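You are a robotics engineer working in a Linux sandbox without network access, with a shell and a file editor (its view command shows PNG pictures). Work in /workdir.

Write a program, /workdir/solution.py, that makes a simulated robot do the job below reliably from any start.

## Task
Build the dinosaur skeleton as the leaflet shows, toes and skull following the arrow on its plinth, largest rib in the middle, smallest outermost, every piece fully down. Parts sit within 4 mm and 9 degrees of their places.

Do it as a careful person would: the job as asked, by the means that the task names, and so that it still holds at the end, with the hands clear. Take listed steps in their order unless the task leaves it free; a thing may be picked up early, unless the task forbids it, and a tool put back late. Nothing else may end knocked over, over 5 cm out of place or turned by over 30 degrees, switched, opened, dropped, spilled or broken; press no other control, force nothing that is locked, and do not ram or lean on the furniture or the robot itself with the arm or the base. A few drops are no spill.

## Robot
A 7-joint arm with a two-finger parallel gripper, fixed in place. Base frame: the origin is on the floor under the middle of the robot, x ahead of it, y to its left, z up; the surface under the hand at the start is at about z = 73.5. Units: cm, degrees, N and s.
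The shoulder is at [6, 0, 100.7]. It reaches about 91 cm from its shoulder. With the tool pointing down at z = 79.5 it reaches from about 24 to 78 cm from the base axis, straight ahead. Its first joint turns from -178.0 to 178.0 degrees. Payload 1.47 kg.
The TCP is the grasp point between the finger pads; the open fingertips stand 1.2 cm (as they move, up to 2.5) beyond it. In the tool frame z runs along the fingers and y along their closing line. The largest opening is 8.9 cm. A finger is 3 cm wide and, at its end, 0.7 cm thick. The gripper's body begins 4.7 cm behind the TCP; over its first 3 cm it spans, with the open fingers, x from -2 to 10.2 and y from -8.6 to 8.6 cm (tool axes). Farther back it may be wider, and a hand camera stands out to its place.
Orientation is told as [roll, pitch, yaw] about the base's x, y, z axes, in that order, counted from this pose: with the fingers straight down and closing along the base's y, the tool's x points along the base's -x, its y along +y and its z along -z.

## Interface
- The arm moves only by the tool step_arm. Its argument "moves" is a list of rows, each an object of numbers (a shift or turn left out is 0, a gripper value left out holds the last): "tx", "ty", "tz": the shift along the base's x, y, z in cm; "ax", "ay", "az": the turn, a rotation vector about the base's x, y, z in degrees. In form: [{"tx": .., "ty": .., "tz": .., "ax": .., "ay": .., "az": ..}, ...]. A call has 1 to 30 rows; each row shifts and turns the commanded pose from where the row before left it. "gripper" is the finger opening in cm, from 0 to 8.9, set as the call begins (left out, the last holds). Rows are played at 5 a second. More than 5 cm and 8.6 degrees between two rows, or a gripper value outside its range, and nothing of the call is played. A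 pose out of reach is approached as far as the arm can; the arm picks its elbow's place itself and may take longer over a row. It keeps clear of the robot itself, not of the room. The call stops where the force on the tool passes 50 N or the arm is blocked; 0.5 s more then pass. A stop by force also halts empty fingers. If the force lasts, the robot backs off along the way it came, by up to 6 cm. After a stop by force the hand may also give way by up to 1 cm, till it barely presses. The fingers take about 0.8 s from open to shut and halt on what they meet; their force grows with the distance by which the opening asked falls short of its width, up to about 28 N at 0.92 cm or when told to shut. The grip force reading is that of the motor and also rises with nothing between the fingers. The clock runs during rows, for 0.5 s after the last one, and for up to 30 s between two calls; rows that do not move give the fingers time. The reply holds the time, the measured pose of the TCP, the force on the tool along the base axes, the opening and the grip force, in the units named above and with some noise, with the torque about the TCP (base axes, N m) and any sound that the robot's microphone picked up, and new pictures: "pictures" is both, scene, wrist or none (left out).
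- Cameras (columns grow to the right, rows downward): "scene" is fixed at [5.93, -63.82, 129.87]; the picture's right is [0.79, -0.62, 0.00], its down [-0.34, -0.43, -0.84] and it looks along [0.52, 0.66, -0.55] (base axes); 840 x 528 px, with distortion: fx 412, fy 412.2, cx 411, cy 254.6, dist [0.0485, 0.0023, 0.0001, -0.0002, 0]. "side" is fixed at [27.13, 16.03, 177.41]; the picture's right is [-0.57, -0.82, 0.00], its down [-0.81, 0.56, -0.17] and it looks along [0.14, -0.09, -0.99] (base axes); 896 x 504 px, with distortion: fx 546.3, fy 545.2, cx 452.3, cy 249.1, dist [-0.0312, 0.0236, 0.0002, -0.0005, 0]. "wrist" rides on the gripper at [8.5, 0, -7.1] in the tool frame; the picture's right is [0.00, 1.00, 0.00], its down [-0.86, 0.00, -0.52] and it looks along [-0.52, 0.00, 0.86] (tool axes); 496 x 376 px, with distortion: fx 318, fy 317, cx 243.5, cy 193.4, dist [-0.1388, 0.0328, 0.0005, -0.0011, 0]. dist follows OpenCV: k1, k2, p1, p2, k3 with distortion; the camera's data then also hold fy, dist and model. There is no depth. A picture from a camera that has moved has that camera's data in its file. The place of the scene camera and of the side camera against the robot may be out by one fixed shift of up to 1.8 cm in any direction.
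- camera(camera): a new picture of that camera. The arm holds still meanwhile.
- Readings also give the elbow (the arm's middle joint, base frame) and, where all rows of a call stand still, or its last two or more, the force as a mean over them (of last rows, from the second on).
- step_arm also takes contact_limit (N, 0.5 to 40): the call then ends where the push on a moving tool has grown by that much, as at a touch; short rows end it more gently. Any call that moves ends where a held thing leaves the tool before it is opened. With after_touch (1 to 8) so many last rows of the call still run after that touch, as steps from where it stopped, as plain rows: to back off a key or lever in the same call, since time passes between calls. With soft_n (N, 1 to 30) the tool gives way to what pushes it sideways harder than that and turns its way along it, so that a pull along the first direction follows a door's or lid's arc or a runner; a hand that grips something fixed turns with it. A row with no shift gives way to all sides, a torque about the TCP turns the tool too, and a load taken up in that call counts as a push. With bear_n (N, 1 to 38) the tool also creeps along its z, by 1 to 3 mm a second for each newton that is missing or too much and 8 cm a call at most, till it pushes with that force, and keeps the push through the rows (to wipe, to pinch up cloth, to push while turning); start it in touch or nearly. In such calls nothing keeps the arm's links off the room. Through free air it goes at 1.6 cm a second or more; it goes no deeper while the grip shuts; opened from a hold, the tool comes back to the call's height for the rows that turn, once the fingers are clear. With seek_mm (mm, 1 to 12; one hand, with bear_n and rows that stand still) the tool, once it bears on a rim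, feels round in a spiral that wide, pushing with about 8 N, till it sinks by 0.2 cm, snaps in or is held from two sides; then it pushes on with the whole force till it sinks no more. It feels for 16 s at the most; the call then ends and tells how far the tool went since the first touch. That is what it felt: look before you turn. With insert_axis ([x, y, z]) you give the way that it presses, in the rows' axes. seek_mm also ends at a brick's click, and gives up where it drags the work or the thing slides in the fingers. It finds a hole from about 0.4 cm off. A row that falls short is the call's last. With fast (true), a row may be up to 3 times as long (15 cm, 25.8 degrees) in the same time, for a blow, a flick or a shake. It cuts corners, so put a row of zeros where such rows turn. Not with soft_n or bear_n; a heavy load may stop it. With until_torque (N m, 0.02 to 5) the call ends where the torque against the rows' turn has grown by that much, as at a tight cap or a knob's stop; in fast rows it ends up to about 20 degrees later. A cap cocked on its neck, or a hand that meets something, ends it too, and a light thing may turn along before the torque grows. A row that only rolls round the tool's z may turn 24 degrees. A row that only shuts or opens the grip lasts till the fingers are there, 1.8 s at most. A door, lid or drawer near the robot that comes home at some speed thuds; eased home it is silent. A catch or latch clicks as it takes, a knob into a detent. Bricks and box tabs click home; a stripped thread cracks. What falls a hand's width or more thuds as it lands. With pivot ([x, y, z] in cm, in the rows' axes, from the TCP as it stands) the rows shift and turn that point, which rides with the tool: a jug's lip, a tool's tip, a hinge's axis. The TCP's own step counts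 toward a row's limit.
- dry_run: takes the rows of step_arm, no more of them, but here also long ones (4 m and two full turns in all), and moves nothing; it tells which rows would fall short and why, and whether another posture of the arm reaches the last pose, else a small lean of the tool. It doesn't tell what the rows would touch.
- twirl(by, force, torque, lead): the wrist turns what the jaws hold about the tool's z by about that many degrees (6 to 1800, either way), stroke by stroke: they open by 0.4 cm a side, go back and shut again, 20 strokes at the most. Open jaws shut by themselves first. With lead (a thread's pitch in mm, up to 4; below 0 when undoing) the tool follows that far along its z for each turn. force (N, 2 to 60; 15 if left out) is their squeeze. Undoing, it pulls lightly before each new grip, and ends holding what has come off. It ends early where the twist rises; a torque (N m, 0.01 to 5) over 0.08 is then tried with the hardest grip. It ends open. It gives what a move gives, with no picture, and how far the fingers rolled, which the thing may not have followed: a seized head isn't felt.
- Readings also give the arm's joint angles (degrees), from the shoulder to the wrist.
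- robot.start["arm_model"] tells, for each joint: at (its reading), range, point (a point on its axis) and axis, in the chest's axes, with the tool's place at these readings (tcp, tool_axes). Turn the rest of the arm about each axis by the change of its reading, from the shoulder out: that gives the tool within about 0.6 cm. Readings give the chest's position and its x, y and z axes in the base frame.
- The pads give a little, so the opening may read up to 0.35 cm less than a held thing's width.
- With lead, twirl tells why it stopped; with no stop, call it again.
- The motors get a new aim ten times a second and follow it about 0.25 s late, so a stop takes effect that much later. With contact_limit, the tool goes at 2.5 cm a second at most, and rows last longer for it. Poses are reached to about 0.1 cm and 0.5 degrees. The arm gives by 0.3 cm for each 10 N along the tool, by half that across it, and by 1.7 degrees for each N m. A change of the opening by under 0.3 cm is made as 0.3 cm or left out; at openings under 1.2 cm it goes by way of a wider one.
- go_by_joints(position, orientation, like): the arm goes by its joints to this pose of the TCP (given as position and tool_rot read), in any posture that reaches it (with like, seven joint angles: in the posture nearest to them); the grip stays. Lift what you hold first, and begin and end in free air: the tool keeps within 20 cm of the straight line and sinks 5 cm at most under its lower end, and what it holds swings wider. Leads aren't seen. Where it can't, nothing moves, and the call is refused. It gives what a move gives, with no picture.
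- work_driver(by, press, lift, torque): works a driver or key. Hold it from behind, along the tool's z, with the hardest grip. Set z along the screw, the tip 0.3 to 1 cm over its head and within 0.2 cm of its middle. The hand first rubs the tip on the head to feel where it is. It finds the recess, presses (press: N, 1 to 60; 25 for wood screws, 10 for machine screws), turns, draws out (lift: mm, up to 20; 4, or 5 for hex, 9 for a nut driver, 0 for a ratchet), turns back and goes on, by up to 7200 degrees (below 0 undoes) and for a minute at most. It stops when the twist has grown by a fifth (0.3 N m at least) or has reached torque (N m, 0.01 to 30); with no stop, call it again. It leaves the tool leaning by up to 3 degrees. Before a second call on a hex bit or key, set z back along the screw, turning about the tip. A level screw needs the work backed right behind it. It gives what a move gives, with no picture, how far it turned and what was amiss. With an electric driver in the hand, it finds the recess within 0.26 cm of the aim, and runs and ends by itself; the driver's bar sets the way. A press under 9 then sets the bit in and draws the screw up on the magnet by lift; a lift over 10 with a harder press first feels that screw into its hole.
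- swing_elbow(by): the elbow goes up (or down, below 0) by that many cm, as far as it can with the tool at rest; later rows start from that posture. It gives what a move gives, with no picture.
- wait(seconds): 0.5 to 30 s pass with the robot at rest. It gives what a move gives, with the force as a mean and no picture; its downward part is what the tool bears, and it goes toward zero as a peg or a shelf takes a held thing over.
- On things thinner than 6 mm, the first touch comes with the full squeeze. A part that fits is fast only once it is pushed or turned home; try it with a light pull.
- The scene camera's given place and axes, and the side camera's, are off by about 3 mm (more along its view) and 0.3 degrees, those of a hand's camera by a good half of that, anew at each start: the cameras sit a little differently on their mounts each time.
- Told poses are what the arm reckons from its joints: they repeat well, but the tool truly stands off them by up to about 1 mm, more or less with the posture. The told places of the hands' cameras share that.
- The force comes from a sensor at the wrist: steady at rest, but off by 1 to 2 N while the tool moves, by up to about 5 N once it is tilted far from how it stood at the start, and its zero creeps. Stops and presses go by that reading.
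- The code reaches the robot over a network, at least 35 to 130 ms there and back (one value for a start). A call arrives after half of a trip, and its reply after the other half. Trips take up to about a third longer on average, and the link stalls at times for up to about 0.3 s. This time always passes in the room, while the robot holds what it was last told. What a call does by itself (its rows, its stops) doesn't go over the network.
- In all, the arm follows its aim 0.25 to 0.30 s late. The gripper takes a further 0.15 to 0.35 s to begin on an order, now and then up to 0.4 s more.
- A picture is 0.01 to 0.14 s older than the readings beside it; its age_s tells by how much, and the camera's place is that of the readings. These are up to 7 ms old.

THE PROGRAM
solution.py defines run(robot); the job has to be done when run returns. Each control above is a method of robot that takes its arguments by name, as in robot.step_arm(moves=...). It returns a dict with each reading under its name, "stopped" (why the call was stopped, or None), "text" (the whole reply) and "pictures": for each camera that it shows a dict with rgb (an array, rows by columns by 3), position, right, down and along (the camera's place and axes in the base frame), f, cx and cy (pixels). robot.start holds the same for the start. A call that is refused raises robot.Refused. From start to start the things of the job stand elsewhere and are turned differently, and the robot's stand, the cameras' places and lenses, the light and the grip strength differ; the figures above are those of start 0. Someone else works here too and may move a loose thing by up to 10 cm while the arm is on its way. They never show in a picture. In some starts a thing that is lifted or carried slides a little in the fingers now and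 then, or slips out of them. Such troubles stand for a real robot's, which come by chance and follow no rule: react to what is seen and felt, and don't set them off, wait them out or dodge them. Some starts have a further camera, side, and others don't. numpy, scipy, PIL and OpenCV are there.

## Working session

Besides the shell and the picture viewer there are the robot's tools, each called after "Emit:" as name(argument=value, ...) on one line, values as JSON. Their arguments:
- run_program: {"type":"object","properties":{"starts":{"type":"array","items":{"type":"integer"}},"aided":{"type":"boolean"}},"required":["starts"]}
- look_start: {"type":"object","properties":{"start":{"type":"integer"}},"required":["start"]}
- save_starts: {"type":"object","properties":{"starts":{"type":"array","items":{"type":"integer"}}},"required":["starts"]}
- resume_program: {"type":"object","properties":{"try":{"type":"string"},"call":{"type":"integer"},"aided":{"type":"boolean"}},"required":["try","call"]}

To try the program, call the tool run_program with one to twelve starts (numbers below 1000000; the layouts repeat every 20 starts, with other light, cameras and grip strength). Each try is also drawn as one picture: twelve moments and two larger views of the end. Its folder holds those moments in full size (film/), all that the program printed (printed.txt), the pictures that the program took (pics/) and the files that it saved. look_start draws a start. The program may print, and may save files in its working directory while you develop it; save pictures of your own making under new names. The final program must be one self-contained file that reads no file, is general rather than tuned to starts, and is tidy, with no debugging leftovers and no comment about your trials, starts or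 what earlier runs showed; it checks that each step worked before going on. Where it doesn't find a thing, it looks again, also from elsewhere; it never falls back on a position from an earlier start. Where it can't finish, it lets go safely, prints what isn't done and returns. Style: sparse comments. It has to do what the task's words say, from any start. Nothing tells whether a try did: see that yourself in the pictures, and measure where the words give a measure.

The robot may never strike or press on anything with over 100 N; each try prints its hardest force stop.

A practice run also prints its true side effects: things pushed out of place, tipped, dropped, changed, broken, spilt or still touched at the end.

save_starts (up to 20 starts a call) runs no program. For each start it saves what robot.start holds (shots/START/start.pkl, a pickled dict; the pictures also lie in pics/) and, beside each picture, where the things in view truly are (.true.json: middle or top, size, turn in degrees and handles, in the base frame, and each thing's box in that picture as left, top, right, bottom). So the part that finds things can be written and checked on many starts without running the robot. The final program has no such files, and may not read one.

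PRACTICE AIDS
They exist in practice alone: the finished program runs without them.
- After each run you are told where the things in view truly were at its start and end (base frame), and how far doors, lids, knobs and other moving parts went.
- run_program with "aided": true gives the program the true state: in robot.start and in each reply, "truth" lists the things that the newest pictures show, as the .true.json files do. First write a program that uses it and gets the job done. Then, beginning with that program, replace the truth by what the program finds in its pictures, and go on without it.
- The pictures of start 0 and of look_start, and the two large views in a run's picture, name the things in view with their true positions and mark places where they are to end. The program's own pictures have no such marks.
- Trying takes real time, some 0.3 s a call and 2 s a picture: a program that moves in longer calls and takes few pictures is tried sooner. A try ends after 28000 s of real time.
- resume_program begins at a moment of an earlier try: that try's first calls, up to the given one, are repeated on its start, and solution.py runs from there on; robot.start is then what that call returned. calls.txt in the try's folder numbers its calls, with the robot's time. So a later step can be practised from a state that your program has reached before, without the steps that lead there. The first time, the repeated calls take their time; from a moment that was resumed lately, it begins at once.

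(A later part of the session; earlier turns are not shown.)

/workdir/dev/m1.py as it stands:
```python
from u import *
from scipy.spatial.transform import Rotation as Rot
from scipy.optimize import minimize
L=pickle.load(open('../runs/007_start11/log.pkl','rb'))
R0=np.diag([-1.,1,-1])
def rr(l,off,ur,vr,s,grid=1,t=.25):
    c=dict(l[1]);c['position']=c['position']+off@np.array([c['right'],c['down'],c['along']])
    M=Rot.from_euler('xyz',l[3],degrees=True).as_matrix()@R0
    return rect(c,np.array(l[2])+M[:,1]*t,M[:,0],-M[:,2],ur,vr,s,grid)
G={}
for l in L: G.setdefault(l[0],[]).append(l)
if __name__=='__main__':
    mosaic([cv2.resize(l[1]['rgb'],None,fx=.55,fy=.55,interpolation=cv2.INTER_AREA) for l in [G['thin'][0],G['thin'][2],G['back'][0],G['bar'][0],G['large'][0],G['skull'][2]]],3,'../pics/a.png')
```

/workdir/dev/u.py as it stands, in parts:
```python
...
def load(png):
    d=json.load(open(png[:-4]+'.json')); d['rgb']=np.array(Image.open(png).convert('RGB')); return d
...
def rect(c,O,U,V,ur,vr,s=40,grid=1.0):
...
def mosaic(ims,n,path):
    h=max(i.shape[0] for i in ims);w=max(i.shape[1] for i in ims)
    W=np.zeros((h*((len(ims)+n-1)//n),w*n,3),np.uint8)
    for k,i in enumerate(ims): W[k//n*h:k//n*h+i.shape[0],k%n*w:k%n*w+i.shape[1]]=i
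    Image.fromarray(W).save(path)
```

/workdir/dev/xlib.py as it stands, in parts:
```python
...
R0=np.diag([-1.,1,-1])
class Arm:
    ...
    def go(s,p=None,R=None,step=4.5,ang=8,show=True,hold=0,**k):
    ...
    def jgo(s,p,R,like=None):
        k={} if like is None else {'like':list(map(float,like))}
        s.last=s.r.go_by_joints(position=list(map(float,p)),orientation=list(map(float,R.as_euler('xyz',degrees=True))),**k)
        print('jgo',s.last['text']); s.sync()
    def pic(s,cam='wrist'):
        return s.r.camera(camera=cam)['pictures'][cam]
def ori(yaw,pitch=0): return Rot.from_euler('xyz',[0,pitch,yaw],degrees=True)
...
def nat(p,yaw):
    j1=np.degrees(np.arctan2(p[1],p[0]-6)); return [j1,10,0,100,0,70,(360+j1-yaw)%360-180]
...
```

Emit:
run_program(starts=[0,2,20,22,40], aided=true)

```text
start 0: the program ran to its end; ended at 372 s after 208 calls; force stops 0; side effects: dino rib on the floor; picture: runs/009_start0/film.png
truly, at the start (base frame, cm): dinosaur plinth middle [39.3, 2.8, 74.5], turned 2.0 degrees; thin leg middle [33.6, 29.0, 78.8], turned -87.0 degrees; thin leg middle [40.6, 29.4, 78.8], turned -87.0 degrees; thick leg middle [47.6, 29.5, 78.8], turned -87.0 degrees; thick leg middle [54.6, 29.9, 78.8], turned -87.0 degrees; cross bar middle [55.3, -20.6, 75.6], turned -98.0 degrees; cross bar middle [54.3, -27.5, 75.6], turned -98.0 degrees; backbone middle [43.5, 37.8, 81.2], turned -177.0 degrees; small rib middle [35.6, -18.0, 77.6], turned -98.0 degrees; medium rib middle [33.8, -31.9, 78.1], turned -98.0 degrees; large rib middle [44.6, -26.2, 78.7], turned -98.0 degrees; medium rib middle [45.5, -19.3, 78.1], turned -98.0 degrees; small rib middle [34.7, -24.9, 77.6], turned -98.0 degrees; tail bone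 middle [41.2, -32.9, 76.1], turned -98.0 degrees; tail bone middle [47.7, -33.7, 76.1], turned -98.0 degrees; skull middle [54.7, -34.0, 77.0], turned -98.0 degrees
truly, at the end (base frame, cm): dinosaur plinth middle [39.3, 2.8, 74.5], turned 2.0 degrees; thin leg middle [32.2, -0.8, 78.8], turned 2.0 degrees; thin leg middle [32.0, 6.0, 78.8], turned 2.0 degrees; thick leg middle [46.4, -0.4, 78.8], turned 2.0 degrees; thick leg middle [46.1, 6.4, 78.8], turned 2.0 degrees; cross bar middle [32.3, 2.5, 82.6], turned -178.0 degrees; cross bar middle [46.3, 3.0, 82.6], turned -178.0 degrees; backbone middle [40.8, 2.8, 86.4], turned 2.0 degrees; small rib middle [36.8, -14.4, 0.2], turned 114.0 degrees; medium rib middle [33.7, -31.9, 78.1], turned -98.0 degrees; large rib middle [44.7, -26.3, 78.7], turned -98.0 degrees; medium rib middle [45.5, -19.4, 78.1], turned -98.0 degrees; small rib middle [34.7, -25.0, 77.8], turned -98.0 degrees; tail bone middle [41.3, -32.9, 76.1], turned -98.0 degrees; tail bone middle [47.6, -33.8, 76.1], turned -98.0 degrees; skull middle [54.7, -34.1, 77.0], turned -98.0 degrees
thin leg ['0.1,-2.5 t0', '0.1,-2.5 t0'] 
thin leg ['0.2,-2.5 t0', '0.2,-2.5 t0'] 
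thick leg ['0.1,-2.5 t0', '0.1,-2.6 t0'] 
thick leg ['0.1,-2.5 t0', '0.1,-2.5 t0'] 
cross bar ['-0.0,-2.0 t0', '-0.0,-2.1 t0'] 
cross bar ['0.0,-2.0 t0', '0.0,-2.0 t0'] 
backbone ['-1.5,2.6 t0', '-1.5,2.6 t0'] 
large rib ['0.0,-2.5 t0', '-0.0,-3.0 t0'] 
medium rib ['0.0,-2.1 t0', '0.1,-2.5 t0'] 
medium rib ['0.0,-2.0 t1', '0.1,-2.1 t0'] 
small rib ['-0.0,-1.2 t0', '-13.7,-20.5 t0'] LOST
small rib ['0.1,-1.3 t0', '0.1,-1.2 t0'] 
tail bone ['0.1,-1.6 t1', '0.1,-1.5 t1'] 
tail bone ['0.1,-1.5 t0', '0.1,-1.6 t0'] 
skull ['0.6,-0.0 t4', '0.6,-0.1 t4']

start 2: the program ran to its end; ended at 375 s after 210 calls; force stops 0; side effects: none; picture: runs/009_start2/film.png
truly, at the start (base frame, cm): dinosaur plinth middle [42.7, -0.3, 74.5], turned 24.0 degrees; thin leg middle [27.6, 26.8, 78.8], turned -81.0 degrees; thin leg middle [34.5, 28.0, 78.8], turned -81.0 degrees; thick leg middle [41.4, 28.9, 78.8], turned -81.0 degrees; thick leg middle [48.3, 30.0, 78.8], turned -81.0 degrees; cross bar middle [48.8, -19.1, 75.6], turned -85.0 degrees; cross bar middle [49.3, -26.1, 75.6], turned -85.0 degrees; backbone middle [36.4, 36.7, 81.2], turned -171.0 degrees; small rib middle [29.0, -20.8, 77.6], turned -85.0 degrees; medium rib middle [30.2, -34.7, 78.1], turned -85.0 degrees; large rib middle [39.6, -26.9, 78.7], turned -85.0 degrees; medium rib middle [39.0, -19.9, 78.1], turned -85.0 degrees; small rib middle [29.6, -27.7, 77.6], turned -85.0 degrees; tail bone middle [37.7, -34.1, 76.1], turned -85.0 degrees; tail bone middle [44.1, -33.6, 76.1], turned -85.0 degrees; skull middle [51.1, -32.3, 77.0], turned -85.0 degrees
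truly, at the end (base frame, cm): dinosaur plinth middle [42.7, -0.3, 74.5], turned 24.0 degrees; thin leg middle [37.5, -6.3, 78.8], turned 24.0 degrees; thin leg middle [34.7, -0.1, 78.8], turned 24.0 degrees; thick leg middle [50.0, -0.8, 79.0], turned 24.0 degrees; thick leg middle [47.3, 5.4, 79.0], turned 24.0 degrees; cross bar middle [48.8, -19.2, 75.6], turned -85.0 degrees; cross bar middle [48.3, 2.2, 82.8], turned -156.0 degrees; backbone middle [42.3, -0.5, 84.1], turned 24.0 degrees; small rib middle [29.0, -20.8, 77.8], turned -85.0 degrees; medium rib middle [30.2, -34.7, 78.1], turned -85.0 degrees; large rib middle [39.6, -26.9, 78.7], turned -85.0 degrees; medium rib middle [39.1, -19.9, 78.1], turned -85.0 degrees; small rib middle [29.6, -27.7, 77.8], turned -85.0 degrees; tail bone middle [37.7, -34.1, 76.1], turned -85.0 degrees; tail bone middle [44.1, -33.6, 76.1], turned -85.0 degrees; skull middle [51.1, -32.4, 77.0], turned -85.0 degrees
thin leg ['0.1,-2.6 t0', '0.2,-2.5 t0'] 
thin leg ['0.2,-2.5 t0', '0.3,-4.5 t0'] 
thick leg ['0.1,-2.5 t0', '0.1,-2.5 t0'] 
thick leg ['-0.0,-2.6 t0', '0.0,-2.6 t0'] 
cross bar ['-0.1,-2.1 t0', '-19.6,-13.6 t0'] LOST
cross bar ['0.1,-2.0 t0', '0.1,-2.1 t0'] 
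backbone ['-1.5,2.6 t0', '-1.5,2.6 t0'] 
large rib ['0.0,-2.6 t0', '0.0,-2.5 t0'] 
medium rib ['-0.1,-2.0 t0', '-0.1,-2.0 t0'] 
medium rib ['0.1,-2.0 t0', '-0.0,-2.0 t0'] 
small rib ['0.2,-1.4 t0', '0.1,-1.5 t1'] 
small rib ['-0.0,-1.2 t0', '-0.1,-1.3 t0'] 
tail bone ['-0.1,-1.5 t0', '-0.1,-1.5 t0'] 
tail bone ['-0.1,-1.5 t0', '-0.1,-1.4 t0'] 
skull ['0.6,-0.2 t3', '0.7,-0.1 t3']

start 20: the program ran to its end; ended at 383 s after 211 calls; force stops 0; side effects: none; picture: runs/009_start20/film.png
truly, at the start (base frame, cm): dinosaur plinth middle [39.3, 2.8, 74.5], turned 2.0 degrees; thin leg middle [33.6, 29.0, 78.8], turned -87.0 degrees; thin leg middle [40.6, 29.4, 78.8], turned -87.0 degrees; thick leg middle [47.6, 29.6, 78.8], turned -87.0 degrees; thick leg middle [54.6, 29.9, 78.8], turned -87.0 degrees; cross bar middle [55.3, -20.6, 75.6], turned -98.0 degrees; cross bar middle [54.4, -27.5, 75.6], turned -98.0 degrees; backbone middle [43.5, 37.8, 81.2], turned -177.0 degrees; small rib middle [35.6, -18.0, 77.6], turned -98.0 degrees; medium rib middle [33.8, -31.9, 78.1], turned -98.0 degrees; large rib middle [44.6, -26.2, 78.7], turned -98.0 degrees; medium rib middle [45.6, -19.3, 78.1], turned -98.0 degrees; small rib middle [34.7, -24.9, 77.6], turned -98.0 degrees; tail bone middle [41.2, -32.8, 76.1], turned -98.0 degrees; tail bone middle [47.7, -33.7, 76.1], turned -98.0 degrees; skull middle [54.7, -34.0, 77.0], turned -98.0 degrees
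truly, at the end (base frame, cm): dinosaur plinth middle [39.3, 2.8, 74.5], turned 2.0 degrees; thin leg middle [32.2, -0.8, 78.8], turned 2.0 degrees; thin leg middle [31.9, 5.9, 78.8], turned 2.0 degrees; thick leg middle [46.3, -0.4, 78.8], turned 2.0 degrees; thick leg middle [46.1, 6.4, 78.8], turned 2.0 degrees; cross bar middle [32.3, 2.6, 82.6], turned -178.0 degrees; cross bar middle [46.3, 3.0, 82.6], turned -178.0 degrees; backbone middle [40.8, 2.9, 86.4], turned 2.0 degrees; small rib middle [35.6, -17.9, 77.8], turned -98.0 degrees; medium rib middle [33.7, -31.8, 78.1], turned -98.0 degrees; large rib middle [44.5, -26.1, 78.7], turned -97.0 degrees; medium rib middle [45.5, -19.2, 78.1], turned -98.0 degrees; small rib middle [34.7, -24.9, 77.8], turned -98.0 degrees; tail bone middle [41.2, -32.8, 76.1], turned -98.0 degrees; tail bone middle [47.6, -33.6, 76.1], turned -98.0 degrees; skull middle [54.6, -33.9, 77.0], turned -97.0 degrees
thin leg ['0.2,-2.5 t0', '0.3,-2.4 t0'] 
thin leg ['0.1,-2.5 t0', '0.2,-2.5 t0'] 
thick leg ['0.1,-2.4 t0', '0.1,-2.5 t0'] 
thick leg ['0.1,-2.5 t0', '0.2,-2.5 t1'] 
cross bar ['0.1,-2.1 t0', '-0.0,-2.1 t0'] 
cross bar ['0.0,-2.1 t0', '-0.1,-2.1 t0'] 
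backbone ['-1.4,2.5 t0', '-1.5,2.5 t0'] 
large rib ['0.1,-2.6 t0', '0.0,-3.0 t0'] 
medium rib ['-0.1,-1.9 t1', '-0.1,-2.0 t0'] 
medium rib ['-0.1,-2.0 t0', '-0.1,-2.1 t0'] 
small rib ['-0.1,-1.3 t0', '-0.2,-1.3 t0'] 
small rib ['-0.1,-1.2 t0', '-0.2,-3.0 t1'] 
tail bone ['-0.1,-1.6 t0', '-0.1,-2.0 t0'] 
tail bone ['-0.1,-1.5 t0', '-0.1,-1.5 t0'] 
skull ['0.6,-0.1 t3', '0.7,-0.1 t4']

start 22: the program ran to its end; ended at 376 s after 211 calls; force stops 0; side effects: none; picture: runs/009_start22/film.png
truly, at the start (base frame, cm): dinosaur plinth middle [42.7, -0.3, 74.5], turned 24.0 degrees; thin leg middle [27.6, 26.8, 78.8], turned -81.0 degrees; thin leg middle [34.5, 28.0, 78.8], turned -81.0 degrees; thick leg middle [41.4, 28.9, 78.8], turned -81.0 degrees; thick leg middle [48.3, 30.0, 78.8], turned -81.0 degrees; cross bar middle [48.8, -19.1, 75.6], turned -85.0 degrees; cross bar middle [49.3, -26.1, 75.6], turned -85.0 degrees; backbone middle [36.4, 36.7, 81.2], turned -171.0 degrees; small rib middle [29.0, -20.8, 77.6], turned -85.0 degrees; medium rib middle [30.2, -34.7, 78.1], turned -85.0 degrees; large rib middle [39.6, -26.9, 78.7], turned -85.0 degrees; medium rib middle [39.0, -19.9, 78.1], turned -85.0 degrees; small rib middle [29.6, -27.7, 77.6], turned -85.0 degrees; tail bone middle [37.7, -34.1, 76.1], turned -85.0 degrees; tail bone middle [44.1, -33.6, 76.1], turned -85.0 degrees; skull middle [51.1, -32.3, 77.0], turned -85.0 degrees
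truly, at the end (base frame, cm): dinosaur plinth middle [42.7, -0.3, 74.5], turned 24.0 degrees; thin leg middle [37.5, -6.3, 78.8], turned 24.0 degrees; thin leg middle [34.8, -0.1, 78.8], turned 24.0 degrees; thick leg middle [50.4, -0.7, 78.8], turned 24.0 degrees; thick leg middle [47.7, 5.6, 78.8], turned 24.0 degrees; cross bar middle [36.3, -3.2, 82.6], turned -156.0 degrees; cross bar middle [49.1, 2.5, 82.6], turned -156.0 degrees; backbone middle [44.1, 0.3, 86.4], turned 24.0 degrees; small rib middle [29.0, -20.8, 77.8], turned -85.0 degrees; medium rib middle [30.2, -34.8, 78.1], turned -85.0 degrees; large rib middle [39.6, -27.0, 78.7], turned -85.0 degrees; medium rib middle [39.0, -20.0, 78.1], turned -85.0 degrees; small rib middle [29.6, -27.8, 77.8], turned -85.0 degrees; tail bone middle [37.7, -34.1, 76.1], turned -85.0 degrees; tail bone middle [44.1, -33.6, 76.1], turned -85.0 degrees; skull middle [51.1, -32.4, 77.0], turned -85.0 degrees
thin leg ['0.1,-2.4 t0', '0.1,-2.4 t0'] 
thin leg ['0.2,-2.4 t0', '0.1,-2.5 t0'] 
thick leg ['0.0,-2.5 t1', '-0.0,-2.5 t0'] 
thick leg ['0.1,-2.5 t0', '0.1,-2.5 t0'] 
cross bar ['0.0,-2.1 t0', '0.1,-2.2 t0'] 
cross bar ['-0.0,-2.0 t0', '-0.1,-2.0 t0'] 
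backbone ['-1.5,2.6 t0', '-1.4,2.6 t0'] 
large rib ['0.0,-2.6 t1', '0.1,-2.7 t0'] 
medium rib ['0.1,-2.0 t0', '0.1,-2.1 t0'] 
medium rib ['0.1,-1.9 t0', '0.0,-2.0 t0'] 
small rib ['0.1,-1.2 t0', '0.0,-1.3 t0'] 
small rib ['-0.0,-1.4 t0', '0.1,-1.4 t0'] 
tail bone ['0.0,-1.6 t0', '0.0,-1.6 t0'] 
tail bone ['0.0,-1.5 t1', '0.1,-1.5 t0'] 
skull ['0.5,-0.1 t3', '0.5,-0.2 t3']

start 40: the program ran to its end; ended at 370 s after 210 calls; force stops 0; side effects: none; picture: runs/009_start40/film.png
truly, at the start (base frame, cm): dinosaur plinth middle [39.3, 2.8, 74.5], turned 2.0 degrees; thin leg middle [33.6, 29.0, 78.8], turned -87.0 degrees; thin leg middle [40.6, 29.4, 78.8], turned -87.0 degrees; thick leg middle [47.6, 29.6, 78.8], turned -87.0 degrees; thick leg middle [54.6, 29.9, 78.8], turned -87.0 degrees; cross bar middle [55.3, -20.6, 75.6], turned -98.0 degrees; cross bar middle [54.4, -27.5, 75.6], turned -98.0 degrees; backbone middle [43.5, 37.8, 81.2], turned -177.0 degrees; small rib middle [35.6, -18.0, 77.6], turned -98.0 degrees; medium rib middle [33.8, -31.9, 78.1], turned -98.0 degrees; large rib middle [44.6, -26.2, 78.7], turned -98.0 degrees; medium rib middle [45.6, -19.3, 78.1], turned -98.0 degrees; small rib middle [34.7, -24.9, 77.6], turned -98.0 degrees; tail bone middle [41.2, -32.8, 76.1], turned -98.0 degrees; tail bone middle [47.7, -33.7, 76.1], turned -98.0 degrees; skull middle [54.7, -34.0, 77.0], turned -98.0 degrees
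truly, at the end (base frame, cm): dinosaur plinth middle [39.3, 2.8, 74.5], turned 2.0 degrees; thin leg middle [32.2, -0.6, 78.8], turned 2.0 degrees; thin leg middle [33.2, 6.4, 75.7], turned -22.0 degrees; thick leg middle [46.3, -0.4, 78.8], turned 2.0 degrees; thick leg middle [46.2, 6.4, 78.8], turned 2.0 degrees; cross bar middle [32.3, 3.1, 82.1], turned -178.0 degrees; cross bar middle [46.3, 3.0, 82.6], turned -178.0 degrees; backbone middle [41.0, 3.1, 86.6], turned 1.0 degrees; small rib middle [35.7, -17.9, 77.8], turned -98.0 degrees; medium rib middle [34.1, -31.9, 78.7], turned -97.0 degrees; large rib middle [44.7, -26.2, 78.7], turned -98.0 degrees; medium rib middle [45.6, -19.3, 78.1], turned -98.0 degrees; small rib middle [34.7, -24.9, 77.8], turned -98.0 degrees; tail bone middle [41.2, -32.9, 76.1], turned -98.0 degrees; tail bone middle [47.7, -33.7, 76.1], turned -98.0 degrees; skull middle [54.8, -33.9, 77.4], turned -97.0 degrees
thin leg ['0.2,-2.5 t0', '0.2,-2.5 t0'] 
thin leg ['0.2,-2.5 t0', '0.3,-7.1 t0'] LOST
thick leg ['0.1,-2.5 t0', '0.0,-2.5 t0'] 
thick leg ['0.0,-2.6 t0', '0.1,-2.5 t0'] 
cross bar ['0.0,-2.1 t1', '0.0,-2.1 t0'] 
cross bar ['0.1,-2.0 t0', '0.1,-2.0 t0'] 
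backbone ['-1.5,2.5 t0', '-1.4,1.9 t1'] 
large rib ['0.1,-2.6 t0', '0.0,-2.6 t0'] 
medium rib ['-0.1,-2.1 t0', '-0.0,-2.0 t0'] 
medium rib ['0.1,-2.0 t0', '-0.3,-4.0 t11'] 
small rib ['0.0,-1.3 t0', '0.0,-1.3 t0'] 
small rib ['0.1,-1.2 t0', '-0.0,-1.3 t0'] 
tail bone ['0.0,-1.5 t0', '0.1,-1.5 t1'] 
tail bone ['-0.1,-1.5 t0', '-0.1,-1.5 t1'] 
skull ['0.7,-0.1 t3', '0.7,-0.1 t3']
```

```bash
cd /workdir; for s in 0 2 40; do grep -B7 -A3 'left the' runs/009_start$s/log.txt | cut -c1-210; echo; done; grep -A14 '= medium' runs/009_start40/log.txt | tail -11 | cut -c1-200;  grep -A14 '= thin' runs/009_start2/log.txt | tail -11 | cut -c1-200
```

```text
249.8 down err [-0.    0.01 -0.06] [-0.1  0.1  0.1] F [0.1, 0.4, 0.2] [-0.07, 0.03, -0.01] g 2.0 0.0 []
251.7 shut err [-0.01  0.01 -0.01] [0. 0. 0.] F [-0.1, 0.7, 0.1] [-0.05, 0.04, -0.02] g 0.48 26.3 ['mean force: [-0.04, 0.58, 0.19]']
  TRUE shut [-0.    0.02 -1.23] [35.6, -18.0, 77.8] -97.0 0 [74.5, 81.1]
253.5 lift err [ 0.03 -0.02  0.01] [-0.  -0.1 -0. ] F [0.5, 0.1, -0.5] [-0.02, 0.08, -0.02] g 0.48 26.5 []
  TRUE lifted [ 0.04 -0.02 -1.31] [35.6, -18.0, 80.3] -97.0 0 [77.0, 83.6]
255.7 up err [ 0.06 -0.   -0.01] [0.  0.1 0. ] F [0.5, 0.3, 0.3] [-0.05, 0.08, -0.02] g 0.48 27.1 []
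  TRUE up [ 0.07  0.01 -1.29] [35.6, -18.0, 95.7] -97.0 0 [92.4, 99.0]
257.4 jgo [-20.9, -29.0, 1.4, 142.8, 1.3, 65.6, 12.5] err [  2.24 -13.24   0.56] [-0.1 -0.8 55.3] F [0.9, 2.0, 0.6] [-0.18, 0.09, -0.02] g 0.0 23.3 ['heard: thud', 'stopped: the held thing left the tool; the co
  TRUE over [ -5.58  13.5  -19.67] [34.6, -24.9, 77.8] -98.0 0 [74.5, 81.1]
260.1 hover err [-0.07 -0.27 -0.07] [-0.   0.1 -0.2] F [0.3, 0.5, -0.5] [-0.08, 0.04, -0.02] g 0.0 22.3 ['heard: thud, thud, thud']
  TRUE hover [-13.73  29.83 -20.47] [34.6, -24.9, 77.8] -98.0 0 [74.5, 81.1]

96.6 up err [-0.05 -0.02  0.02] [-0.1 -0.1 -0. ] F [-0.5, -0.3, -0.1] [0.04, -0.08, 0.0] g 1.27 0.0 []
===== cross bar
98.8 jgo [-3.9, 0.0, -20.1, 118.2, 0.1, 61.6, -29.1] err [-0.06  0.04 -0.02] [ 0.  -0.2  0.2] F [-0.6, -0.8, -0.1] [0.12, -0.09, 0.0] g 1.27 0.0 []
100.8 pre err [ 0.06 -0.04  0.01] [ 0.1  0.1 -0.3] F [-0.3, 0.1, -0.2] [-0.01, -0.04, 0.0] g 2.01 0.1 []
102.8 down err [-0.    0.01  0.05] [ 0.1  0.1 -0.3] F [-0.3, -0.3, 0.2] [0.05, -0.04, 0.0] g 2.01 0.1 []
104.7 shut err [-0.02  0.01 -0.02] [-0.   0.   0.5] F [-0.3, -0.5, 0.2] [0.04, -0.04, -0.01] g 0.47 24.4 ['mean force: [-0.48, -0.51, 0.16]']
  TRUE shut [-0.06  0.02 -2.08] [48.8, -19.1, 75.6] -85.0 0 [74.3, 76.9]
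106.3 lift err [0.07 0.01 0.01] [-0.1 -0.1  0. ] F [-0.6, 0.2, -0.3] [-0.04, -0.08, -0.01] g 0.0 20.8 ['stopped in row 5: the held thing left the tool; the commanded pose is now the measured one']
  TRUE lifted [ 0.03 -0.   -4.56] [48.8, -19.1, 75.6] -85.0 0 [74.3, 76.9]
108.7 up err [-0.04  0.   -0.07] [ 0.1  0.1 -0. ] F [-0.3, -0.3, -0.7] [0.05, -0.05, 0.0] g 0.0 21.1 []
  TRUE up [ -0.12   0.03 -21.33] [48.8, -19.1, 75.6] -85.0 0 [74.3, 76.9]

30.4 down err [-0.07 -0.    0.  ] [ 0.1 -0.3  0.1] F [0.2, 0.2, -0.4] [-0.03, 0.03, 0.0] g 1.99 0.0 []
32.0 shut err [ 0.01 -0.02 -0.01] [0. 0. 0.] F [0.2, 0.1, -0.3] [-0.01, 0.05, 0.01] g 0.48 27.2 ['mean force: [0.21, 0.11, -0.34]']
  TRUE shut [ 0.25  0.05 -2.49] [40.5, 29.4, 78.8] -87.0 0 [74.3, 83.3]
33.6 lift err [-0.02 -0.    0.  ] [0.1 0.  0. ] F [0.1, 0.1, -0.6] [-0.01, 0.0, 0.0] g 0.48 26.6 []
  TRUE lifted [ 0.22 -0.01 -2.5 ] [40.6, 29.4, 81.3] -87.0 0 [76.8, 85.8]
35.6 up err [0.01 0.02 0.02] [-0.1 -0.  -0. ] F [0.1, -0.3, -0.7] [0.03, 0.02, -0.01] g 0.48 26.6 []
  TRUE up [ 0.21  0.02 -2.52] [40.6, 29.4, 94.5] -87.0 0 [90.0, 99.0]
38.3 jgo [17.4, -34.8, 0.3, 145.8, 0.4, 68.6, 32.7] err [2.45 3.31 1.05] [  0.3  -0.2 -17.2] F [0.6, 0.3, -0.2] [-0.04, 0.07, 0.0] g 0.0 22.5 ['heard: thud', 'stopped: the held thing left the tool; the commande
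  TRUE over [ -0.22  10.45 -19.2 ] [32.2, -0.8, 78.8] 2.0 0 [74.3, 83.3]
40.3 hover err [ 0.03  0.03 -0.08] [0.2 0.  0.2] F [0.5, 0.6, 0.3] [-0.09, 0.06, 0.0] g 0.0 22.4 []
  TRUE hover [ 0.28  6.8  -7.1 ] [32.2, -0.8, 78.8] 2.0 0 [74.3, 83.3]

218.0 shut err [-0.01 -0.01  0.01] [-0.1  0.   0. ] F [0.3, -0.1, 0.1] [-0.06, 0.06, -0.01] g 0.48 27.0 ['mean force: [0.32, 0.14, 0.12]']
  TRUE shut [ 0.05 -0.02 -1.99] [33.8, -31.8, 78.2] -97.0 0 [74.3, 82.0]
219.7 lift err [-0.    0.03 -0.02] [0. 0. 0.] F [0.4, -0.1, 0.0] [-0.01, 0.06, -0.01] g 0.48 26.6 []
  TRUE lifted [-0.19 -0.05 -3.88] [34.0, -31.8, 78.8] -97.0 11 [74.3, 83.2]
221.9 up err [0.03 0.07 0.01] [ 0.1 -0.  -0. ] F [0.5, 0.2, -0.1] [-0.01, 0.07, 0.0] g 0.48 26.8 []
  TRUE up [-0.17 -0.   -3.91] [34.0, -31.8, 93.1] -97.0 11 [88.6, 97.5]
225.1 jgo [-29.4, -25.6, 30.2, 137.7, 14.1, 65.5, 80.2] err [-0.04  0.01  0.03] [0.2 0.  0.1] F [0.3, 0.2, -0.2] [-0.02, 0.04, 0.01] g 0.48 27.0 []
  TRUE over [-0.21 -0.03 -4.03] [41.6, 2.7, 93.0] -178.0 11 [88.5, 97.4]
226.3 hover err [ 0.05 -0.06 -0.06] [0.1 0.  0. ] F [0.3, 0.6, -0.2] [-0.08, 0.05, -0.01] g 0.48 27.6 []
  TRUE hover [-0.26  0.03 -4.04] [39.5, -2.5, 94.4] -178.0 11 [90.0, 98.8]
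229.4 jgo [-45.1, -8.9, -3.5, 126.1, -1.0, 62.6, -40.4] err [ 0.02 -0.03 -0.01] [-0.3  0.1 -0.1] F [-0.1, 0.4, -0.2] [-0.06, -0.02, 0.0] g 0.48 26.4 []
32.6 shut err [0.02 0.07 0.  ] [0. 0. 0.] F [0.0, -0.5, 0.3] [0.07, -0.01, 0.0] g 0.47 25.0 ['mean force: [-0.17, -0.51, 0.22]']
  TRUE shut [ 0.19 -0.05 -2.47] [34.5, 28.0, 78.8] -81.0 0 [74.3, 83.3]
34.3 lift err [ 0.04 -0.    0.  ] [0.1 0.  0. ] F [-0.8, -0.6, 0.0] [0.07, -0.07, 0.0] g 0.47 24.8 []
  TRUE lifted [ 0.25  0.03 -4.5 ] [34.5, 28.0, 79.3] -81.0 0 [74.8, 83.8]
36.3 up err [-0.04 -0.04  0.02] [-0.1 -0.  -0.1] F [-0.4, 0.0, -0.2] [0.01, -0.07, 0.0] g 0.47 24.8 []
  TRUE up [ 0.18 -0.04 -4.52] [34.5, 27.9, 92.5] -81.0 0 [88.0, 97.0]
39.8 jgo [19.7, -38.6, -16.7, 148.6, -11.0, 69.2, -13.6] err [-0.05  0.03  0.01] [ 0. -0.  0.] F [-0.4, -0.5, -0.3] [0.08, -0.06, 0.0] g 0.47 24.9 []
  TRUE over [ 0.19  0.01 -4.51] [34.7, -0.1, 92.5] 24.0 0 [88.0, 97.0]
41.6 hover err [ 0.03 -0.03 -0.02] [ 0. -0.  0.] F [-0.5, -0.1, 0.2] [0.02, -0.07, 0.0] g 0.47 25.4 []
  TRUE hover [ 0.28  0.02 -4.48] [34.7, -0.2, 81.5] 24.0 0 [77.0, 86.0]
43.7 insert err [ 0.08 -0.04  3.15] [ 0. -0.  0.] F [-0.3, 0.0, -0.5] [0.0, -0.05, 0.0] g 0.47 25.2 ["stopped in row 7: the force on the tool changed by as much as was asked; the commanded pose now li
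```

```bash
cd /workdir
cat dev/xlib.py > solution.py; cat >> solution.py <<'E'
import sys
def run(robot):
    sys.stdout=open('log.txt','w',buffering=1)
    a=Arm(robot); cam=robot.start['pictures']['scene']; log=[]; cy=np.degrees(np.arctan2(-cam['right'][1],-cam['right'][0]))
    def turn(p,yaw): a.jgo(p,ori(yaw),nat(p,yaw)); a.go(p,ori(yaw))
    turn([50,-10,95],170)
    H=[]
    for base in([50,-10,86],):
        base=np.array(base,float); a.go(base)
        for ax in range(3):
            for d in [.03]*8+[-.03]*16+[.03]*8:
                q=a.p.copy(); q[ax]+=d; a.go(q,show=False); H.append((ax,a.p.copy(),a.last['position'],a.last['tool_rot'],a.last['joint angles']))
        for k in range(6):
            a.go(a.p,show=False); H.append((4,a.p.copy(),a.last['position'],a.last['tool_rot'],a.last['joint angles']))
        for k in range(20):
            a.go(a.p-[0,0,.2],show=False); H.append((5,a.p.copy(),a.last['position'],a.last['tool_rot'],a.last['joint angles']))
    pickle.dump(H,open('H.pkl','wb'))
    for g,pitch,roll in((2,0,0),(4,0,0),(6,0,0),(7.5,0,0),(8.9,0,0),(2,-20,0),(2,-45,0),(2,-55,0),(2,0,20),(2,0,35)):
        print('TOUCH',g,pitch,roll)
        R=ori(170,pitch)*Rot.from_euler('x',roll,degrees=True)
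        a.go([47,-8,82],R,gripper=g,hold=3); a.go([47,-8,77.3],R); a.go([47,-8,74.3],R,step=.1,contact_limit=3); a.go([47,-8,82],R)
    a.go([47,-8,100],ori(170)); a.go([40,-25,115],ori(cy))
    Rf=Rot.from_matrix(np.c_[cam['right'],-cam['along'],cam['down']]@R0)
    def shot(q,R,g): a.go(q,R,hold=5,gripper=g); log.append((g,a.pic('scene'),a.last['position'],a.last['tool_rot'],a.pic('wrist')))
    q=cam['position']+cam['along']*26+cam['down']*8
    shot(q,Rf,2)
    R2=Rot.from_rotvec(cam['down']*-np.pi/2)*Rf
    shot(q,R2,.5)
    q=cam['position']+cam['along']*16+cam['down']*3
    for g in(.5,3,6,8.9): shot(q,R2,g)
    pickle.dump(log,open('log.pkl','wb'))
E
```

```text
(no output)
```

Emit:
run_program(starts=[11], aided=true)

```text
start 11: the program ran to its end; ended at 194 s after 185 calls; force stops 0; side effects: none; picture: runs/010_start11/film.png
truly, at the start (base frame, cm): dinosaur plinth middle [32.4, -7.4, 74.5], turned 136.0 degrees; thin leg middle [30.4, 15.1, 78.8], turned -91.0 degrees; thin leg middle [37.4, 15.0, 78.8], turned -91.0 degrees; thick leg middle [44.4, 14.8, 78.8], turned -91.0 degrees; thick leg middle [51.4, 14.7, 78.8], turned -91.0 degrees; cross bar middle [49.8, -34.0, 75.6], turned -90.0 degrees; cross bar middle [49.8, -41.0, 75.6], turned -90.0 degrees; backbone middle [40.8, 23.3, 81.2], turned 179.0 degrees; small rib middle [30.0, -34.0, 77.6], turned -90.0 degrees; medium rib middle [30.0, -48.0, 78.1], turned -90.0 degrees; large rib middle [40.0, -41.0, 78.7], turned -90.0 degrees; medium rib middle [40.0, -34.0, 78.1], turned -90.0 degrees; small rib middle [30.0, -41.0, 77.6], turned -90.0 degrees; tail bone middle [37.5, -48.0, 76.1], turned -90.0 degrees; tail bone middle [44.0, -48.0, 76.1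], turned -90.0 degrees; skull middle [51.0, -47.3, 77.0], turned -90.0 degrees
truly, at the end (base frame, cm): dinosaur plinth middle [32.4, -7.4, 74.5], turned 136.0 degrees; thin leg middle [30.4, 15.1, 78.8], turned -91.0 degrees; thin leg middle [37.4, 15.0, 78.8], turned -91.0 degrees; thick leg middle [44.4, 14.8, 78.8], turned -91.0 degrees; thick leg middle [51.4, 14.7, 78.8], turned -91.0 degrees; cross bar middle [49.8, -34.0, 75.6], turned -90.0 degrees; cross bar middle [49.8, -41.0, 75.6], turned -90.0 degrees; backbone middle [40.8, 23.3, 81.2], turned 179.0 degrees; small rib middle [30.0, -34.0, 77.6], turned -90.0 degrees; medium rib middle [30.0, -48.0, 78.1], turned -90.0 degrees; large rib middle [40.0, -41.0, 78.7], turned -90.0 degrees; medium rib middle [40.0, -34.0, 78.1], turned -90.0 degrees; small rib middle [30.0, -41.0, 77.6], turned -90.0 degrees; tail bone middle [37.5, -48.0, 76.1], turned -90.0 degrees; tail bone middle [44.0, -48.0, 76.1], turned -90.0 degrees; skull middle [51.0, -47.3, 77.0], turned -90.0 degrees
```

```bash
cd /workdir/dev; D=$(ls -d ../runs/*_start11 | tail -1); grep -e TOUCH -e '^go.*stopped' $D/log.txt | cut -c1-130; cat > m4.py <<E
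from m1 import *
H=pickle.load(open('$D/H.pkl','rb'))
for ax in(0,1,2,4,5):
    E=np.array([np.array(h[2])-h[1] for h in H if h[0]==ax]); print('axis',ax); print((E.T*100).round().astype(int))
L=pickle.load(open('$D/log.pkl','rb'))
o=np.array([.44,.149-.34,.975])
def r2(l,ur,vr,s,t):
    c=dict(l[1]);c['position']=c['position']+o@np.array([c['right'],c['down'],c['along']])
    M=Rot.from_euler('xyz',l[3],degrees=True).as_matrix()@R0
    return rect(c,np.array(l[2])-c['along']*t,M[:,1],-M[:,2],ur,vr,s,1)
mosaic([np.hstack([rr(L[0],o,(-8,12),(-3,24),30,1,t=1),r2(L[1],(-9,9),(-3,24),30,1),np.vstack([r2(L[k],(-9.5,9.5),(-3,6),30,1.2) for k in(2,3,5)])])],1,'../pics/a.png')
E
python3 m4.py
```

```text
TOUCH 2 0 0
go [47.  -8.  74.3] [  0.   0. 170.] -> [46.96, -8.07, 76.06] [0.1, 0.0, 169.9] F [-0.3, -0.4, 0.3] [0.06, -0.05, 0.0] g 1.95 0.0 
TOUCH 4 0 0
go [47.  -8.  74.3] [  0.   0. 170.] -> [46.99, -7.95, 75.93] [0.0, 0.0, 169.9] F [-0.2, -0.1, 0.2] [0.01, 0.0, 0.0] g 4.0 0.0 [-1
TOUCH 6 0 0
go [47.  -8.  74.3] [  0.   0. 170.] -> [46.98, -7.93, 75.62] [0.0, 0.1, 169.9] F [-0.5, 0.0, 1.0] [-0.01, -0.05, 0.01] g 6.0 0.0 
TOUCH 7.5 0 0
go [47.  -8.  74.3] [  0.   0. 170.] -> [47.05, -8.01, 75.26] [0.0, -0.3, 169.9] F [-0.5, -0.1, 0.5] [0.02, -0.03, 0.0] g 7.47 0.3
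TOUCH 8.9 0 0
go [47.  -8.  74.3] [  0.   0. 170.] -> [47.0, -8.04, 74.77] [0.0, 0.2, 170.4] F [-0.4, 0.0, 0.6] [0.01, -0.05, 0.0] g 8.88 0.3 [-
TOUCH 2 -20 0
go [47.  -8.  74.3] [  0. -20. 170.] -> [47.0, -8.02, 76.43] [-0.3, -20.0, 170.0] F [-0.3, 0.1, 0.4] [-0.03, -0.06, 0.0] g 1.95 0.
TOUCH 2 -45 0
go [47.  -8.  74.3] [  0. -45. 170.] -> [47.03, -7.96, 76.37] [0.4, -45.0, 169.7] F [-0.4, 0.3, 0.7] [-0.03, -0.04, 0.02] g 1.95 0
TOUCH 2 -55 0
go [47.  -8.  74.3] [  0. -55. 170.] -> [47.03, -8.05, 77.45] [0.0, -54.0, 170.0] F [-0.1, 0.2, 1.6] [-0.09, -0.23, 0.02] g 1.95 0
TOUCH 2 0 20
go [47.  -8.  74.3] [ 20.   0. 170.] -> [46.87, -7.96, 76.44] [20.0, -1.0, 169.6] F [-0.6, 0.1, 0.7] [0.01, -0.05, 0.02] g 1.95 0.
TOUCH 2 0 35
go [47.  -8.  74.3] [ 35.   0. 170.] -> [47.02, -8.04, 76.5] [35.0, -0.1, 170.0] F [-0.9, -0.4, 0.8] [0.04, -0.07, 0.06] g 1.95 0.
axis 0
[[ 0 -3 -6 -9 -2 -5 -8  1 -5 -3  0  3 -6 -3  0 -7 -4 -1  2 -4 -1  2 -7 -3 -6 -9 -2 -6 -7  0 -4 -6]
 [-2 -2 -2 -2 -4 -4 -4  5 -5 -4 -4 -4 -2 -3 -2  2  2  2  2  5  4  4 -5 -4 -4 -4 -6 -6  4  1  1  1]
 [ 5  5  5  5  4  4  4  2  5  4  4  4  3  3  3  5  5  5  5  3  3  3  5  5  5  5  2  2  3  3  3  3]]
axis 1
[[ -7  -7  -3  -3  -3  -3   1   1   1   1  -5  -5  -5  -5  -5  -4  -4 -10 -10 -10  -1  -1  -1  -1  -1  -1  -1   1   1   1  -9  -3]
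 [ -2  -5   4   0  -3  -6   3  -2   1   5  -7  -2   1   4  -4   0   3  -3   1   4  -5  -1   2   5   2  -1  -4   3  -2  -4  -7   3]
 [  3   3   4   4   4   4   4   4   4   4   5   5   5   5   5   5   5   3   3   3   4   4   4   4   4   4   4   5   4   4   5   6]]
axis 2
[[-3 -4 -4 -4 -4 -5 -5 -5 -5 -5 -5 -4 -4 -4 -6 -6 -6 -6 -6 -6 -6 -5 -5 -5 -5 -5 -5 -3 -4 -4 -5 -6]
 [ 2  2  2  2  2 -1 -1 -1 -1 -1 -1 -1 -1 -1  0  0  0  0 -1 -1 -1 -1 -1 -1 -1 -1 -1  2  2  2  1  1]
 [ 3  9  5  2 -1  8  4  1  4  7 10  3  7 10  2  6  9 12  2  6  9  1  6  9  6  3  0  9  5  2  8  4]]
axis 4
[[-6 -6 -6 -6 -6 -6]
 [ 1  1  1  1  1  1]
 [ 4  4  4  4  4  4]]
axis 5
[[-5 -7 -7 -8 -5 -4 -4 -5 -6 -5 -4 -1 -3 -5 -4 -1 -1  1 -1 -6]
 [-1  0 -1 -1  2 -1 -1  0 -2 -4 -2  0 -3 -6 -1 -3 -2 -3 -4 -3]
 [ 2  0  0  2 -2 10  4  1  0  3  8  4  3  2  2 -1 11  7  9  3]]
```

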